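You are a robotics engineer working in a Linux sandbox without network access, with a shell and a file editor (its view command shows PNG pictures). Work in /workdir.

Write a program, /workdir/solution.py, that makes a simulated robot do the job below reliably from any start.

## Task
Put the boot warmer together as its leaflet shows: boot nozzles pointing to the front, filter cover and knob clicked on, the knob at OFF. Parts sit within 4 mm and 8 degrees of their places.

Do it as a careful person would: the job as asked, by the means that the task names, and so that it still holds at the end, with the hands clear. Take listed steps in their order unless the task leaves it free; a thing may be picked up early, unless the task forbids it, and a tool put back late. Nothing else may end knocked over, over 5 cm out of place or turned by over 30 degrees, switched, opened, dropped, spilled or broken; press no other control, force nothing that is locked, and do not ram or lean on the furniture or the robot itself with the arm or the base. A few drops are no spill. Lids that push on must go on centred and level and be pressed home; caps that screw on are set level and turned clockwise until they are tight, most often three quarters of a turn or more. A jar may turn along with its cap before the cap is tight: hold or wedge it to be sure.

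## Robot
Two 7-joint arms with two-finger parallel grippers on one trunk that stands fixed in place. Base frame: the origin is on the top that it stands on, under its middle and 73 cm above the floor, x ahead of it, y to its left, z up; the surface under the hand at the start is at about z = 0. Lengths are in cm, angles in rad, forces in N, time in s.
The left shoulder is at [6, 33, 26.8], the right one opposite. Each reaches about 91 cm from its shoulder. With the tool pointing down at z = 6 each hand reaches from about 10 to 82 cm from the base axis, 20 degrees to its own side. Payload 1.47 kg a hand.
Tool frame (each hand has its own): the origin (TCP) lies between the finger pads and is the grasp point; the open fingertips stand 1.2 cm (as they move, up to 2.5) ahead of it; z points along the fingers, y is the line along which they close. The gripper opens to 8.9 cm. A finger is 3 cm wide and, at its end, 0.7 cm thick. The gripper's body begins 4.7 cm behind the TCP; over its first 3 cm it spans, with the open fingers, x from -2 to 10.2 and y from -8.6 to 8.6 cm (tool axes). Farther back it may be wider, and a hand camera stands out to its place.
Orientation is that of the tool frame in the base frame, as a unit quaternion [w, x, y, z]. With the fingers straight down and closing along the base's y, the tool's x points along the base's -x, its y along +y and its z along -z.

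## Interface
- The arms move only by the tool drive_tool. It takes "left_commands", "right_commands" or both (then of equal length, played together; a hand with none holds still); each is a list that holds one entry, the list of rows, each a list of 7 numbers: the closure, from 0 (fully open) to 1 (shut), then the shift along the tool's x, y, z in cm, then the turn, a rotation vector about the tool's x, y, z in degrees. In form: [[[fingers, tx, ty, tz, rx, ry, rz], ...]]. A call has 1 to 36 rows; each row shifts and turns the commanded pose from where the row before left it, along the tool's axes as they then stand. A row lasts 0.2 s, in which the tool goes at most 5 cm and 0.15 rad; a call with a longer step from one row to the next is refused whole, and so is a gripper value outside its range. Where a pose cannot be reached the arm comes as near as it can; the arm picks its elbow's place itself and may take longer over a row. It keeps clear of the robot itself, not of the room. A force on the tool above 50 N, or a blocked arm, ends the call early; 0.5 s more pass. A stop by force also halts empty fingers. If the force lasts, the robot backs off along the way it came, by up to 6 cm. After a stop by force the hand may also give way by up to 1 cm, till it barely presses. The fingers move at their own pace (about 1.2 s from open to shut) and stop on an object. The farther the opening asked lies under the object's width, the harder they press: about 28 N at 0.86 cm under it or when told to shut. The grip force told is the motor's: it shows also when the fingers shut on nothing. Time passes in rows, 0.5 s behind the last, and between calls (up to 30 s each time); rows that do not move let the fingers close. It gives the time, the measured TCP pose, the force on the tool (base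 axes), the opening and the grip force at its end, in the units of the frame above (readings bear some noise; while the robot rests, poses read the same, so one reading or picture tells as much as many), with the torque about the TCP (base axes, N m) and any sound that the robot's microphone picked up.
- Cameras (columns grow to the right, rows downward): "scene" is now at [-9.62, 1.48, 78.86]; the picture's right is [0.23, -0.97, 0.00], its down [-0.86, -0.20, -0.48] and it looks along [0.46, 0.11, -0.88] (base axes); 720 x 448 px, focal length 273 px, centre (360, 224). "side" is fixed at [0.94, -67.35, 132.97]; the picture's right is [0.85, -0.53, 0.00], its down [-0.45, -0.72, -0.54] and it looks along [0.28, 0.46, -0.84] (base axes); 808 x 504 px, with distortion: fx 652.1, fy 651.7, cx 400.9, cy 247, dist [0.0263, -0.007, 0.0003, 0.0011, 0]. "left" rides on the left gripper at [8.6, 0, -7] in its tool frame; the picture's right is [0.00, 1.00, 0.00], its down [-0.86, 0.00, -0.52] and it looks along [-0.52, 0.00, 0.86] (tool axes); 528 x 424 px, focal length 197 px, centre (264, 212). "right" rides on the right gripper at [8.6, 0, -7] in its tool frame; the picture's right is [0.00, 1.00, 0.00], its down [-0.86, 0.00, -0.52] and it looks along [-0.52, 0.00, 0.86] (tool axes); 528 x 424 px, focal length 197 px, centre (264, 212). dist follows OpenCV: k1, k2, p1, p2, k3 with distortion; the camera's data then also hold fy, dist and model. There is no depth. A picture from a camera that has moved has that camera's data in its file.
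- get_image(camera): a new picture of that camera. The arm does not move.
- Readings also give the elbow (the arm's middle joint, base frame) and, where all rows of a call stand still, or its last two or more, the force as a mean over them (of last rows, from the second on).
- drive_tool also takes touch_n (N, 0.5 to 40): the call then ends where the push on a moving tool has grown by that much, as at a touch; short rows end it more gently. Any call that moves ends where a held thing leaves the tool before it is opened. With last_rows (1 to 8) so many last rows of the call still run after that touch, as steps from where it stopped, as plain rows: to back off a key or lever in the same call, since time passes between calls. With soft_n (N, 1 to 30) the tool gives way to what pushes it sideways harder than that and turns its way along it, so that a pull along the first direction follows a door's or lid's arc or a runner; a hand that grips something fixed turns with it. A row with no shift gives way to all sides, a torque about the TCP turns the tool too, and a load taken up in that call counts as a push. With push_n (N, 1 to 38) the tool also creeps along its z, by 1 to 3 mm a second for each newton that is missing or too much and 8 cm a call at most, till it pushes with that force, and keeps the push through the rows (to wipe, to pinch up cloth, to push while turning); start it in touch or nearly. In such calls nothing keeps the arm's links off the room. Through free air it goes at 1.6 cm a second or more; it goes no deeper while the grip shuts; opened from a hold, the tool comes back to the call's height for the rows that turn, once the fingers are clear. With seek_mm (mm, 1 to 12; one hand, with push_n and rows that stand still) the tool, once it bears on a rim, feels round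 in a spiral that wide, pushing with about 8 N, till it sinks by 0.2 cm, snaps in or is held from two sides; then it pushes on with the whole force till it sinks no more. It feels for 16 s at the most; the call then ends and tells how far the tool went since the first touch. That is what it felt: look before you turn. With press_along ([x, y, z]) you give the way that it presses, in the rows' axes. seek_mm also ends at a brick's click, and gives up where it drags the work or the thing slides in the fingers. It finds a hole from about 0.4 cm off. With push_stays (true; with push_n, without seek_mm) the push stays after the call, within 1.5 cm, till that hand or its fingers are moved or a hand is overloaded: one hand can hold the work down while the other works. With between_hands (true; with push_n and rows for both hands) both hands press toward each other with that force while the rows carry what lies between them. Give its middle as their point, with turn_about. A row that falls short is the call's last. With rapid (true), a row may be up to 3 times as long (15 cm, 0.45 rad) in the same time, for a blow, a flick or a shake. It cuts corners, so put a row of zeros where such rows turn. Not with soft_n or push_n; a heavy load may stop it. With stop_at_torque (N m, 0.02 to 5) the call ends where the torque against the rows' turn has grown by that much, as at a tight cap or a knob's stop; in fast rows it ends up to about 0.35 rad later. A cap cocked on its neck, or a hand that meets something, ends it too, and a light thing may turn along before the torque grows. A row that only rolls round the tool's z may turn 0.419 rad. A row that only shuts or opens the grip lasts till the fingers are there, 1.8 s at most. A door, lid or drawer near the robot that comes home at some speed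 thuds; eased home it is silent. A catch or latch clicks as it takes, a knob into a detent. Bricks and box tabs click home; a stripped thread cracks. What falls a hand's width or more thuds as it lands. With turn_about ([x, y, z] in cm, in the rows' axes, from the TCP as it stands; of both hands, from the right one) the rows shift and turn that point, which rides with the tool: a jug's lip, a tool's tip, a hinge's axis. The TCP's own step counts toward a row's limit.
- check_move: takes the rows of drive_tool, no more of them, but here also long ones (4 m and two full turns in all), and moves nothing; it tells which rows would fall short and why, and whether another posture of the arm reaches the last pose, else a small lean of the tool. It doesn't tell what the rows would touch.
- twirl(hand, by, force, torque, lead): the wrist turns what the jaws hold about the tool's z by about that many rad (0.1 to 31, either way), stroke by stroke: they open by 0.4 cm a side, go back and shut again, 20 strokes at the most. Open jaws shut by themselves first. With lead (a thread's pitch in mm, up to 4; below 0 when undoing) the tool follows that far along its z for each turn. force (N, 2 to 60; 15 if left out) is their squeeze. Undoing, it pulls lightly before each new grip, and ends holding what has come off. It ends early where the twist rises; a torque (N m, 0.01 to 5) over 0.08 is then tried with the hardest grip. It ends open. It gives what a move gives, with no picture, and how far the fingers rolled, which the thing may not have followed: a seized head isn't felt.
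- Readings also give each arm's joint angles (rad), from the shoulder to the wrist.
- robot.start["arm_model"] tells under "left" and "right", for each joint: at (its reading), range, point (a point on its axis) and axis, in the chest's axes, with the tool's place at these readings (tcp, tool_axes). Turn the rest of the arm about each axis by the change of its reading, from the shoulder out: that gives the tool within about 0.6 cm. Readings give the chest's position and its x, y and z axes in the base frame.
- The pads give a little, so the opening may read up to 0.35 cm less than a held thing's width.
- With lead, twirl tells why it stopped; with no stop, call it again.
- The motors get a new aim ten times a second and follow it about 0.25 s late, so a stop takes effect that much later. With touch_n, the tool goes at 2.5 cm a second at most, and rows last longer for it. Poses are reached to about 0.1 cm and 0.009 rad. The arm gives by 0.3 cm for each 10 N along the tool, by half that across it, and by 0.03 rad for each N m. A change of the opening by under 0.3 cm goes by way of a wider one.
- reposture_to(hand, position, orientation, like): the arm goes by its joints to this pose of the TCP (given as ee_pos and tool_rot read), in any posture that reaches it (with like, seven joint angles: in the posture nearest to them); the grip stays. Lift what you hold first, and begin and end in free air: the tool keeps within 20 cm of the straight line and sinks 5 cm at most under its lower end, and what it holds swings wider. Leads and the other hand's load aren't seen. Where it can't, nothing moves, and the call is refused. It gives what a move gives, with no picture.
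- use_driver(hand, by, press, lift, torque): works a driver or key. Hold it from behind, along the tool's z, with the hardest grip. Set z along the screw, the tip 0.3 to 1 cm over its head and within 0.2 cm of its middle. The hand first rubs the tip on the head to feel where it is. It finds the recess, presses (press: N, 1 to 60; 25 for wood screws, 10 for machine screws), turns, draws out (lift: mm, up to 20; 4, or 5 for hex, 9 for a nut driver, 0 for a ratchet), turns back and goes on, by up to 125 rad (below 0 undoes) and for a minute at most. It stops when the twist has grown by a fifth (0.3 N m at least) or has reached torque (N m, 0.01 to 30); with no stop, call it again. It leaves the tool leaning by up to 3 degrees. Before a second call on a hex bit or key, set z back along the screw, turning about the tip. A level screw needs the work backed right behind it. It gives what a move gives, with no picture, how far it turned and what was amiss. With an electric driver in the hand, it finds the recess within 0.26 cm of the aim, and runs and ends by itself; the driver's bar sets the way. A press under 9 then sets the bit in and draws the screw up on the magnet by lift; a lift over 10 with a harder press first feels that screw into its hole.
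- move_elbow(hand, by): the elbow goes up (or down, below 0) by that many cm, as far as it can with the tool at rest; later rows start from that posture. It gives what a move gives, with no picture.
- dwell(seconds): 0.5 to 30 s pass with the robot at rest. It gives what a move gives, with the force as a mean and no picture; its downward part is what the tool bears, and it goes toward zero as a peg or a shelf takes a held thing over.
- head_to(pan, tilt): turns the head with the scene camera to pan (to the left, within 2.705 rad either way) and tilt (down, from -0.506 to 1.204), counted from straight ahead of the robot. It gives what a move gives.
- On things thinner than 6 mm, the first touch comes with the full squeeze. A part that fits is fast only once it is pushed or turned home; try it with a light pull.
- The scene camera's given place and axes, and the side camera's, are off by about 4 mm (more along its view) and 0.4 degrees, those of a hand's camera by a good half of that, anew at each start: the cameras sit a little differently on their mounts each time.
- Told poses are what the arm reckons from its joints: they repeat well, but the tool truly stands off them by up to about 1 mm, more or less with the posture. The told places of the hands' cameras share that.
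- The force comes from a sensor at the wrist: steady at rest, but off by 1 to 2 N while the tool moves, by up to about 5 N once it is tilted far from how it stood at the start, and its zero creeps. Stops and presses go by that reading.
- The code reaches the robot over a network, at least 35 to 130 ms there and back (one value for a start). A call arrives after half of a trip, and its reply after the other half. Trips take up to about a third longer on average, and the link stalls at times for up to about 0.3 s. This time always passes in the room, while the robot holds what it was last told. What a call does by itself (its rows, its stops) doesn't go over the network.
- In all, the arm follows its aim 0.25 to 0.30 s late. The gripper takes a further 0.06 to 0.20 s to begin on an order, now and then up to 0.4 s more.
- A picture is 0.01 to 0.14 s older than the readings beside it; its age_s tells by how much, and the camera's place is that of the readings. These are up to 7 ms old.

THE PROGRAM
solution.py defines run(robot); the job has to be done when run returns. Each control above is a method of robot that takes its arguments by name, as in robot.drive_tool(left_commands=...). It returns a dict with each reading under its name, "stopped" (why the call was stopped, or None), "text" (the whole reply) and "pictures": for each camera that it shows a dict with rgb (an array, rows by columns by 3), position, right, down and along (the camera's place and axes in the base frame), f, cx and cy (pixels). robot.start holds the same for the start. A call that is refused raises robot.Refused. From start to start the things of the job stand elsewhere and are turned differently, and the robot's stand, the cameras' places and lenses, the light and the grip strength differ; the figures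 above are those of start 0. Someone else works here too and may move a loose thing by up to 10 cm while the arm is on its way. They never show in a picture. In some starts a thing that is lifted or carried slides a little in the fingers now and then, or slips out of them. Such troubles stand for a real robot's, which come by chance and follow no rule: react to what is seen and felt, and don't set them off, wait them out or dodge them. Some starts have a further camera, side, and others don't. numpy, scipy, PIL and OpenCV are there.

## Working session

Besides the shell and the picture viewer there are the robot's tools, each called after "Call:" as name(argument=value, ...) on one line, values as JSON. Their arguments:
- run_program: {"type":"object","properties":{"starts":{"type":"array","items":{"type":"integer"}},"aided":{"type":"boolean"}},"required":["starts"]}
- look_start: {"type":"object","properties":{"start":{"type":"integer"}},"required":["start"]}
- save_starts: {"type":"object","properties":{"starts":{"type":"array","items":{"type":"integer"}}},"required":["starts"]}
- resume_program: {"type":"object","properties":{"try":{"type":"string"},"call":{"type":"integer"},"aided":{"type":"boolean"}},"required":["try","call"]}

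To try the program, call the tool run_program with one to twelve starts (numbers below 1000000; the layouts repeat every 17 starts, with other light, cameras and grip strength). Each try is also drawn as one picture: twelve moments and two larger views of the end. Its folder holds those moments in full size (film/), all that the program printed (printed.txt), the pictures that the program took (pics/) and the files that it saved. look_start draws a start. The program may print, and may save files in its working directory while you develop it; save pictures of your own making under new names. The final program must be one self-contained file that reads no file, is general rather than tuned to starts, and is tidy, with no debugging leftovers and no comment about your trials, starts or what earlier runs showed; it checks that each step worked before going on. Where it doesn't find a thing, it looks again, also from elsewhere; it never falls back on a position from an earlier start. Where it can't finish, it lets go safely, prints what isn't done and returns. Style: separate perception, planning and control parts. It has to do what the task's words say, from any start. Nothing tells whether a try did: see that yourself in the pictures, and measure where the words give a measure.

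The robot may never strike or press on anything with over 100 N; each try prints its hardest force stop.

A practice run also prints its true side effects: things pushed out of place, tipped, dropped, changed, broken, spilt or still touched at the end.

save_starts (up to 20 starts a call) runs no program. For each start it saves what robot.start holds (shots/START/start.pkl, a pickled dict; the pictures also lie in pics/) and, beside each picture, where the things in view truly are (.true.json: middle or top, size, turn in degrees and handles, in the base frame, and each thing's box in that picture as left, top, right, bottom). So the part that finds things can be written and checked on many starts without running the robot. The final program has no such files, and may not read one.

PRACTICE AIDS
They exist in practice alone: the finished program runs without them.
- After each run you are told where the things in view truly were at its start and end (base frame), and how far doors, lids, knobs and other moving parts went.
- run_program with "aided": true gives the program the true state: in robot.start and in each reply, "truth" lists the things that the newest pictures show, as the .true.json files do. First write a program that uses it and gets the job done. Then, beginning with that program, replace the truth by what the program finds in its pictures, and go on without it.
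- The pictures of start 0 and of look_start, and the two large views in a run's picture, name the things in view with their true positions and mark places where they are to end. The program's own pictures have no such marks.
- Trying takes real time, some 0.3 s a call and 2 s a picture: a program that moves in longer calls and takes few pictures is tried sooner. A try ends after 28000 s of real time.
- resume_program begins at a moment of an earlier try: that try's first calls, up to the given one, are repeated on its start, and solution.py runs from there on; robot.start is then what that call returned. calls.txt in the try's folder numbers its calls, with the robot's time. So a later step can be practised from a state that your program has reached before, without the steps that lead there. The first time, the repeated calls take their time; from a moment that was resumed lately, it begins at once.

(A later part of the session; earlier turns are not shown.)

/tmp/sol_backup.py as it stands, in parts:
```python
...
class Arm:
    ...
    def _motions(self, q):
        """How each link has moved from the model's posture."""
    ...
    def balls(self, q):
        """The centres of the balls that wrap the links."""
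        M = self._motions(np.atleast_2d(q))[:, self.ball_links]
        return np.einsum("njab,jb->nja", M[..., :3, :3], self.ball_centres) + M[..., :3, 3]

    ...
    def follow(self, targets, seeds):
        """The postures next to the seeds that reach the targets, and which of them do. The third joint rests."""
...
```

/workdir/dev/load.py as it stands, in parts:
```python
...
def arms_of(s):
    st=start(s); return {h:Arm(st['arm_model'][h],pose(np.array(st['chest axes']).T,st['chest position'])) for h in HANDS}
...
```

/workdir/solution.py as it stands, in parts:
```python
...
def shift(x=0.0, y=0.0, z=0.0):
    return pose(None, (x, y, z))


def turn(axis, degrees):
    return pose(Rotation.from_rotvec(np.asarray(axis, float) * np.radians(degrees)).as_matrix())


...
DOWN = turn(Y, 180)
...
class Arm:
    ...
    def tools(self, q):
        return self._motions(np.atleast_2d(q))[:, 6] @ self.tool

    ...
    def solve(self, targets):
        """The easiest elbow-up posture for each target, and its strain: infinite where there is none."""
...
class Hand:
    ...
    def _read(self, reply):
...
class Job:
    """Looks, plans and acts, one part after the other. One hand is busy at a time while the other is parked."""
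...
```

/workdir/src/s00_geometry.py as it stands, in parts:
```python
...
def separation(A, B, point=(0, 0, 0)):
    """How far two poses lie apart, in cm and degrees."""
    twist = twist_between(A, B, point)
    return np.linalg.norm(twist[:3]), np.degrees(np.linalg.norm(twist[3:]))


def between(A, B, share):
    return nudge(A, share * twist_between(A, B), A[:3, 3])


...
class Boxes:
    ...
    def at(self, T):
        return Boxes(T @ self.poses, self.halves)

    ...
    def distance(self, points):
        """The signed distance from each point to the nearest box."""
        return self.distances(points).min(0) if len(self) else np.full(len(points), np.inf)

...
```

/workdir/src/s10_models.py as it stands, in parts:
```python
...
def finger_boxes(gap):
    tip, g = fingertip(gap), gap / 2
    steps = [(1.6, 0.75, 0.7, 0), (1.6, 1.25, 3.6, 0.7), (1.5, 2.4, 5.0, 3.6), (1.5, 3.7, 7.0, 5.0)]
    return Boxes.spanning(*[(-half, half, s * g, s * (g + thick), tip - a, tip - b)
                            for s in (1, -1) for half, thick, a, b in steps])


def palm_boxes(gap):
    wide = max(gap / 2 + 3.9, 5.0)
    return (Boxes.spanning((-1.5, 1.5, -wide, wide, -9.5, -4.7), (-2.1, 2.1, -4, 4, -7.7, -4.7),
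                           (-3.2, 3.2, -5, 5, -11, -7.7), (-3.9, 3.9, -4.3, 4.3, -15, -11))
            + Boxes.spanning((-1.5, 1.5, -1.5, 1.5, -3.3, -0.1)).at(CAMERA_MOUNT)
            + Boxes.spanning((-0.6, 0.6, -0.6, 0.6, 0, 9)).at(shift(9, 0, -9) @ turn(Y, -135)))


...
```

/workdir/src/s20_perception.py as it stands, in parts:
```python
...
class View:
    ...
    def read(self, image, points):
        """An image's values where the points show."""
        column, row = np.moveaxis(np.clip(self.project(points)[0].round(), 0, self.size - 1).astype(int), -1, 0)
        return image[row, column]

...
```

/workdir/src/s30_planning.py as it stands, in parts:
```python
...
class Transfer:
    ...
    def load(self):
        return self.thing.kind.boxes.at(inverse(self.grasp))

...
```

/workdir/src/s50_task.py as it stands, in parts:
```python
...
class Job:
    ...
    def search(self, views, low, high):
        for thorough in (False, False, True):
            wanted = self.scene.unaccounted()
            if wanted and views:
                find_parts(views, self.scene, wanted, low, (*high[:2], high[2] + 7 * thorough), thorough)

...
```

```bash
cd /workdir; cat > /tmp/a.py <<'E'
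exec(open('/workdir/dev/load.py').read())
import re
d=pickle.load(open('runs/013_start5/probe.pkl','rb')); arms=arms_of(5); L,R=arms['left'],arms['right']
fb,pb=finger_boxes(5.6),palm_boxes(5.6); H=fb+pb
def seg(a,b,n=8): return np.linspace(a,b,n)
def parts(A,q):
    b=A.balls(q)[0]; M=A._motions(q[None])[0]; ax=M[0,:3,:3]@A.axes[1]; s=A.shoulder
    return dict(col=seg(s*[1,1,0],s),sh=s[None],a1=(s+5*ax)[None],a2=(s-5*ax)[None],up=seg(s,b[1]),up1=seg(s+6*ax,b[1]),up2=seg(s-6*ax,b[1]))
def dist(T,q):
    hb=H.at(T); balls=L.balls(q)[0]; out={}
    for tag,P in (('o',parts(L,q)),('x',parts(R,d['R']))):
        for n,p in P.items(): out[tag+n]=min(hb.distance(p).min(),(np.linalg.norm(balls[-2:,None]-p,axis=2).min(1)-L.ball_radii[-2:]).min())
    return out
ok=[];bad=[]
for o in d['out']:
    t=o['reply']['text']; m=re.search(r'\(row (\d): (.*?); short by ([\d.]+) cm and ([\d.]+) rad; (.*)\)$',t)
    if not m:
        ok.append(dist(o['T'],o['q'])); continue
    if 'meet' not in m[2]: continue
    r=int(m[1]); A,B=o['path'][r-1:r+1]
    if r==1: continue
    s=float(m[3]); T=between(B,A,min(s/separation(A,B)[0],1)); q,_=L.follow(T[None],o['q'])
    D=dist(T,q[0]); tag='x' if 'other' in m[2] else 'o'
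    bad.append((tag,r,np.array([D[k] for k in D if k[0]==tag]).round(1),s,T[:3,3].round(0).tolist(),q[0].round(1)))
print([k for k in D])
for b in sorted(bad,key=lambda b:b[:2]): print(*b)
for n in D: print(n,np.sort([D[n] for D in ok])[:10].round(1))
E
python /tmp/a.py | cut -c1-300
```

```text
['ocol', 'osh', 'oa1', 'oa2', 'oup', 'oup1', 'oup2', 'xcol', 'xsh', 'xa1', 'xa2', 'xup', 'xup1', 'xup2']
o 2 [13.5 13.5 16.  11.8 13.5 16.5 11.7] 12.7 [11.0, 49.0, 32.0] [-1.9 -0.9  0.   2.5  0.4  1.9  0.1]
o 2 [14.2 14.2 12.8 16.6 14.2 12.5 17.2] 3.6 [21.0, 44.0, 31.0] [ 0.1 -1.2  0.   2.7 -0.5  1.7  0.1]
o 2 [14.6 14.6 14.3 16.4 14.6 14.5 16.8] 3.9 [21.0, 44.0, 29.0] [-0.6 -1.   0.   2.6 -0.   1.6  0.8]
o 2 [16.2 16.2 19.1 14.  16.2 19.4 13.7] 21.3 [12.0, 53.0, 30.0] [-1.9 -0.3  0.   2.3  0.5  2.   0.4]
o 2 [13.8 13.8 13.7 13.6 13.8 13.8 13.8] 1.0 [11.0, 47.0, 31.0] [-1.2 -1.2  0.   2.6 -0.   1.7 -0. ]
o 2 [13.6 13.6 16.2 12.2 13.6 16.8 11.9] 11.8 [13.0, 46.0, 35.0] [-1.7 -0.8  0.   2.4  0.3  2.  -0.6]
o 2 [16.  16.  14.6 18.2 16.  14.5 18.7] 0.5 [27.0, 36.0, 28.0] [ 0.1 -1.1  0.   2.7 -0.2  1.4  1.1]
o 2 [15.1 15.1 18.  12.9 15.1 18.3 12.5] 10.7 [14.0, 51.0, 26.0] [-1.8 -0.6  0.   2.5  0.5  1.8  1.5]
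o 2 [15.5 15.5 14.1 18.2 15.5 14.  18.8] 4.7 [12.0, 12.0, 23.0] [ 1.9 -0.5  0.   2.6 -0.5  1.7 -0.6]
o 2 [13.7 13.7 14.9 14.2 13.7 15.3 14.5] 9.3 [6.0, 50.0, 33.0] [-1.6 -1.1  0.   2.5 -0.   1.7 -1. ]
o 2 [14.4 14.4 16.8 13.4 14.4 17.4 13.4] 16.2 [5.0, 51.0, 28.0] [-1.8 -0.6  0.   2.4  0.1  1.8 -0.7]
o 2 [11.3 11.3 14.4  9.8 11.3 14.7  9.8] 17.8 [11.0, 46.0, 35.0] [-1.9 -0.5  0.   2.3  0.4  2.3 -0.3]
o 2 [15.9 15.9 12.8 19.8 15.9 12.3 20.6] 3.5 [20.0, 45.0, 27.0] [-0.  -0.3  0.   2.4 -0.4  2.   1.1]
o 2 [14.1 14.1 15.1 14.8 14.1 15.5 15.1] 2.5 [9.0, 51.0, 31.0] [-1.4 -1.   0.   2.6 -0.   1.6 -1.3]
o 2 [18.6 18.6 16.6 21.5 18.6 16.4 22.2] 1.9 [23.0, 48.0, 27.0] [-0.3 -0.7  0.   2.5 -0.4  1.6  1.2]
o 2 [ 9.9  9.9 13.8  7.5  9.7 13.7  7.2] 23.5 [6.0, 45.0, 32.0] [-2.4 -0.6  0.   2.5  0.4  2.2  1.2]
o 3 [13.1 13.1 10.1 16.8 13.1  9.7 17.5] 5.8 [23.0, 39.0, 25.0] [ 0.4 -0.7  0.   2.7 -0.5  1.8  1.6]
o 3 [ 7.2 16.2 14.6 18.4 16.2 14.4 18.9] 0.4 [16.0, 30.0, 10.0] [ 0.8 -0.   0.   2.7 -0.2  1.5  0.6]
o 3 [ 8.  15.2 14.7 16.9 15.2 14.8 17.3] 3.6 [18.0, 28.0, 9.0] [ 1.3 -0.1  0.   2.8 -0.5  1.4 -0.3]
o 3 [17.  17.  20.  15.1 17.  20.7 14.9] 6.9 [18.0, 49.0, 25.0] [-1.3 -0.3  0.   2.4  0.3  1.8 -0.8]
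x 2 [19.  19.  16.1 22.4  7.6  7.6  7.6] 22.1 [17.0, -18.0, 41.0] [ 1.4  0.2  0.   1.3 -0.   1.7 -2.4]
x 2 [24.6 24.6 21.2 28.5  8.   7.7  8. ] 20.5 [20.0, -12.0, 41.0] [ 1.3  0.   0.   1.5 -0.   1.6 -1.5]
x 2 [18.3 18.3 15.3 22.  12.2  9.2 14. ] 22.9 [19.0, -21.0, 41.0] [ 1.3  0.4  0.   1.1 -0.   1.7  0.8]
x 2 [15.8 15.8 11.3 20.6 14.6  9.8 17.6] 16.4 [24.0, -21.0, 28.0] [ 1.2  0.3  0.   1.5 -0.   1.3 -2.6]
x 2 [17.8 17.8 15.  21.3 10.   7.2 12.5] 10.4 [20.0, -14.0, 32.0] [ 1.3  0.   0.   1.8 -0.   1.4 -0.8]
x 2 [18.5 18.5 15.7 21.9 10.2  8.2 10.7] 5.8 [16.0, -12.0, 32.0] [ 1.4 -0.1  0.   1.8 -0.   1.4 -2.3]
x 2 [17.8 17.8 15.4 20.9  8.3  5.8 10.8] 19.9 [26.0, -23.0, 39.0] [ 1.4  0.2  0.   1.5 -0.5  1.3 -1.7]
x 2 [16.7 16.7 13.1 20.7 11.7  8.5 14.7] 11.0 [25.0, -19.0, 30.0] [ 1.2  0.3  0.   1.5 -0.   1.4 -1.3]
x 2 [18.1 18.1 15.7 20.9  8.2  5.6  9.4] 16.0 [25.0, -18.0, 38.0] [ 1.3 -0.3  0.   2.2 -1.2  0.6 -0.2]
x 2 [17.4 17.4 12.9 21.3 10.7  7.6 13.2] 8.0 [26.0, -22.0, 32.0] [ 1.3  0.3  0.   1.4 -0.3  1.4 -2.1]
x 2 [21.4 21.4 19.4 24.2  8.6  7.9  8.6] 18.0 [13.0, -13.0, 41.0] [ 1.4 -0.   0.   1.5 -0.   1.6  1.4]
x 2 [14.7 14.7 10.8 19.1 12.   8.4 13.9] 14.2 [20.0, -17.0, 28.0] [ 1.3  0.2  0.   1.7 -0.   1.3 -0.4]
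x 2 [13.2 13.2  9.1 17.7 12.4  7.8 16. ] 11.1 [24.0, -30.0, 31.0] [ 1.3  0.4  0.   1.3 -0.1  1.2  0.1]
x 2 [16.2 16.2 12.2 20.7 11.8  8.9 12.2] 3.0 [19.0, -17.0, 30.0] [ 1.3 -0.3  0.   2.4 -0.8  0.3 -1.3]
x 2 [16.3 16.3 12.2 20.7  7.   6.7  7. ] 20.0 [24.0, -23.0, 34.0] [ 1.6  0.3  0.   1.8  1.9 -0.8  0.5]
x 2 [16.3 16.3 12.8 20.4 11.6  8.3 14.4] 0.4 [26.0, -22.0, 30.0] [ 1.2  0.4  0.   1.3 -0.   1.4 -1.7]
x 2 [27.2 27.2 24.8 29.8  4.4  4.4  4.4] 19.0 [19.0, -4.0, 41.0] [ 1.7 -0.1  0.   1.8 -0.7  1.8 -1.7]
x 2 [17.4 17.4 14.5 20.7  9.8  7.1 12.3] 25.2 [24.0, -33.0, 42.0] [ 1.3  0.1  0.   1.8  0.6  0.2 -3. ]
x 2 [18.8 18.8 16.3 22.2 11.1  8.2 12.6] 26.6 [16.0, -14.0, 37.0] [1.3 0.2 0.  1.3 0.1 1.8 1.2]
x 2 [16.1 16.1 11.7 20.8 14.3 10.1 16.3] 5.4 [22.0, -17.0, 26.0] [ 1.3  0.2  0.   1.7 -0.   1.2 -2.4]
x 2 [18.9 18.9 15.8 22.6  9.7  7.5 10.9] 22.5 [18.0, -16.0, 38.0] [ 1.3  0.1  0.   1.5 -0.   1.6 -2.7]
x 2 [25.  25.  22.  28.2  8.2  7.7  8.2] 19.7 [16.0, -9.0, 39.0] [ 1.2  0.   0.   1.5  0.2  1.8 -1.3]
x 2 [24.9 24.9 22.5 28.   6.7  6.7  6.7] 11.1 [13.0, -8.0, 40.0] [ 1.2 -0.2  0.   1.8  0.3  1.6 -1.3]
x 2 [16.5 16.5 13.2 20.5 11.7  8.5 14.2] 17.2 [23.0, -21.0, 28.0] [ 1.2  0.3  0.   1.5  0.3  1.4 -1.7]
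x 3 [13.8 13.8  8.9 18.8 13.8  7.9 19. ] 2.9 [17.0, -20.0, 19.0] [ 1.1  0.4  0.   1.7  0.8  1.3 -1.1]
ocol [7.4 7.4 7.5 7.7 8.  8.3 8.4 8.4 9.1 9.2]
osh [10.1 10.2 10.5 10.7 11.  11.1 11.5 11.7 11.7 11.9]
oa1 [ 8.6  9.   9.2  9.6 10.5 11.  11.4 11.5 11.5 11.7]
oa2 [ 8.8 10.4 10.7 11.1 11.2 11.5 11.8 12.3 12.6 12.7]
oup [10.1 10.2 10.5 10.7 11.  11.1 11.5 11.7 11.7 11.9]
oup1 [ 8.4  9.   9.4  9.5 10.2 10.9 11.2 11.5 11.6 11.7]
oup2 [ 8.9 10.4 10.7 11.  11.3 11.7 12.  12.4 12.5 12.6]
xcol [10.8 12.  12.2 12.4 12.8 13.3 14.3 15.1 15.5 16. ]
xsh [13.4 13.5 13.7 16.  16.5 16.7 16.8 16.9 17.  17. ]
xa1 [10.1 10.2 11.4 11.4 12.2 12.6 12.6 12.7 12.8 12.9]
xa2 [17.3 17.5 17.5 19.  20.7 20.9 21.  21.1 21.2 21.3]
xup [ 6.7  7.3  8.5  9.8 10.6 11.8 12.2 12.8 13.2 13.4]
xup1 [ 6.7  6.9  8.4  8.5  9.4  9.7 10.4 10.6 11.1 11.1]
xup2 [ 6.7  7.3  8.7 10.6 10.7 11.8 12.2 13.3 14.1 14.8]
```

```bash
cd /workdir; ls runs/013_start5/film runs/013_start5 | head -40; cat > dev/probe2.py <<'E'

def run(robot):
    np.set_printoptions(precision=3,suppress=True,linewidth=200)
    job=Job(robot); L=job.hands['left']
    b=job.planner.parked['left']; c=L.arm.solve((shift(50,10,25)@turn(Y,-30)@DOWN)[None])[0][0]
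    print(L.joints)
    for q in (b,c):
        T=L.arm.tools(q)[0]; x,y,z,w=Rotation.from_matrix(T[:3,:3]).as_quat().tolist()
        r=robot.reposture_to(hand='left',position=T[:3,3].tolist(),orientation=[w,x,y,z],like=q.tolist()); L._read(r)
        print(r['time'],L.joints)
E
cat src/s*.py dev/probe2.py > solution.py
```

```text
runs/013_start5:
calls.txt
drift.pkl
film
film.png
pics
printed.txt
probe.pkl
solution.py

runs/013_start5/film:
00_0s.png
01_13s.png
02_23s.png
03_38s.png
04_48s.png
05_58s.png
06_69s.png
07_81s.png
08_93s.png
09_112s.png
10_127s.png
11_142s.png
```

Call:
run_program(starts=[0], aided=true)

```text
start 0: the program ran to its end; ended at 7 s after 2 calls; force stops 0; side effects: none; picture: runs/014_start0/film.png
truly, at the start (base frame, cm): boot tube middle [35.2, 55.4, 2.1], turned 162.0 degrees; boot tube middle [46.5, -18.3, 6.6], turned 61.0 degrees; boot tube middle [52.1, 31.8, 6.6], turned -54.0 degrees; boot tube middle [46.8, -32.4, 6.6], turned -164.0 degrees; boot nozzle middle [38.0, 41.0, 4.7], turned -90.0 degrees; glove tube middle [34.1, 28.6, 6.0], turned 112.0 degrees; glove paddle middle [32.8, 21.3, 6.0], turned -61.0 degrees; boot nozzle middle [38.0, -37.0, 4.7], turned -90.0 degrees; glove tube middle [57.8, -22.5, 4.8], turned 78.0 degrees; glove paddle middle [64.7, -36.8, 1.3], turned -103.0 degrees; air filter middle [27.4, 36.5, 3.7], turned -90.0 degrees; drip trough middle [22.5, -26.5, 2.4], turned -34.0 degrees; filter cover middle [27.4, 25.0, 2.3], turned -90.0 degrees; timer knob middle [26.7, -39.2, 2.2], turned -65.0 degrees; boot warmer base middle [34.4, 2.0, 5.3], turned -90.0 degrees; boot warmer board middle [37.9, 2.0, 1.4], turned -90.0 degrees
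truly, at the end (base frame, cm): boot tube middle [35.2, 55.4, 2.1], turned 162.0 degrees; boot tube middle [46.5, -18.3, 6.6], turned 61.0 degrees; boot tube middle [52.1, 31.8, 6.6], turned -54.0 degrees; boot tube middle [46.8, -32.4, 6.6], turned -164.0 degrees; boot nozzle middle [38.0, 41.0, 4.7], turned -90.0 degrees; glove tube middle [34.1, 28.6, 6.0], turned 112.0 degrees; glove paddle middle [32.8, 21.3, 6.0], turned -61.0 degrees; boot nozzle middle [38.0, -37.0, 4.7], turned -90.0 degrees; glove tube middle [57.8, -22.5, 4.8], turned 78.0 degrees; glove paddle middle [64.7, -36.8, 1.3], turned -103.0 degrees; air filter middle [27.4, 36.5, 3.7], turned -90.0 degrees; drip trough middle [22.5, -26.5, 2.4], turned -34.0 degrees; filter cover middle [27.4, 25.0, 2.3], turned -90.0 degrees; timer knob middle [26.7, -39.2, 2.2], turned -65.0 degrees; boot warmer leaflet middle [64.7, 2.0, 13.3], turned -90.0 degrees; boot warmer base middle [34.4, 2.0, 5.3], turned -90.0 degrees
[ 1.398 -0.627 -0.756  1.979 -0.415  1.642 -2.426]
3.8 [-1.236 -0.62  -0.03   2.096 -0.016  1.667 -0.038]
7.0 [ 0.51  -0.192  0.04   2.351 -0.487  0.574 -2.238]
```

```bash
cd /workdir; ls; wc -l src/*.py dev/*.py; cat build.sh; ls runs
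```

```text
build.sh
data
dev
pics
runs
shots
showtruth.py
showtruth2.py
solution.py
src
start0
   253 src/s00_geometry.py
   234 src/s10_models.py
   100 src/s15_arm.py
   703 src/s20_perception.py
   424 src/s30_planning.py
   150 src/s40_control.py
   444 src/s50_task.py
    27 dev/chk_models.py
    43 dev/colstats.py
    77 dev/debug.py
    69 dev/fitcore.py
    40 dev/kin.py
     6 dev/leaf.py
    77 dev/load.py
    32 dev/measure_base.py
    61 dev/measure_parts.py
    15 dev/measure_pin.py
    46 dev/mini.py
     9 dev/mkscenes.py
    16 dev/mont.py
    48 dev/probe1.py
    10 dev/probe2.py
    22 dev/rect.py
    38 dev/survey_main.py
    13 dev/t_base.py
    17 dev/t_held.py
    16 dev/t_parts.py
    26 dev/t_plan.py
  3016 total
#!/bin/bash
cd /workdir
if [ "$1" = final ]; then cat src/s*.py > solution.py; else cat src/s*.py dev/debug.py > solution.py; fi
python -m py_compile solution.py && rm -rf __pycache__; wc -l solution.py
002_start4
003_start0
004_start0
005_start0
006_start0
007_start0
007_start12
007_start9
008_start1
008_start10
008_start11
008_start13
008_start2
008_start3
008_start4
008_start5
008_start6
008_start7
008_start8
008_start9
009_start14
009_start15
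009_start16
010_start13
010_start5
011_start5
012_start17
012_start18
012_start19
012_start20
012_start21
012_start23
012_start24
012_start25
012_start26
012_start28
012_start29
012_start32
013_start5
014_start0
```

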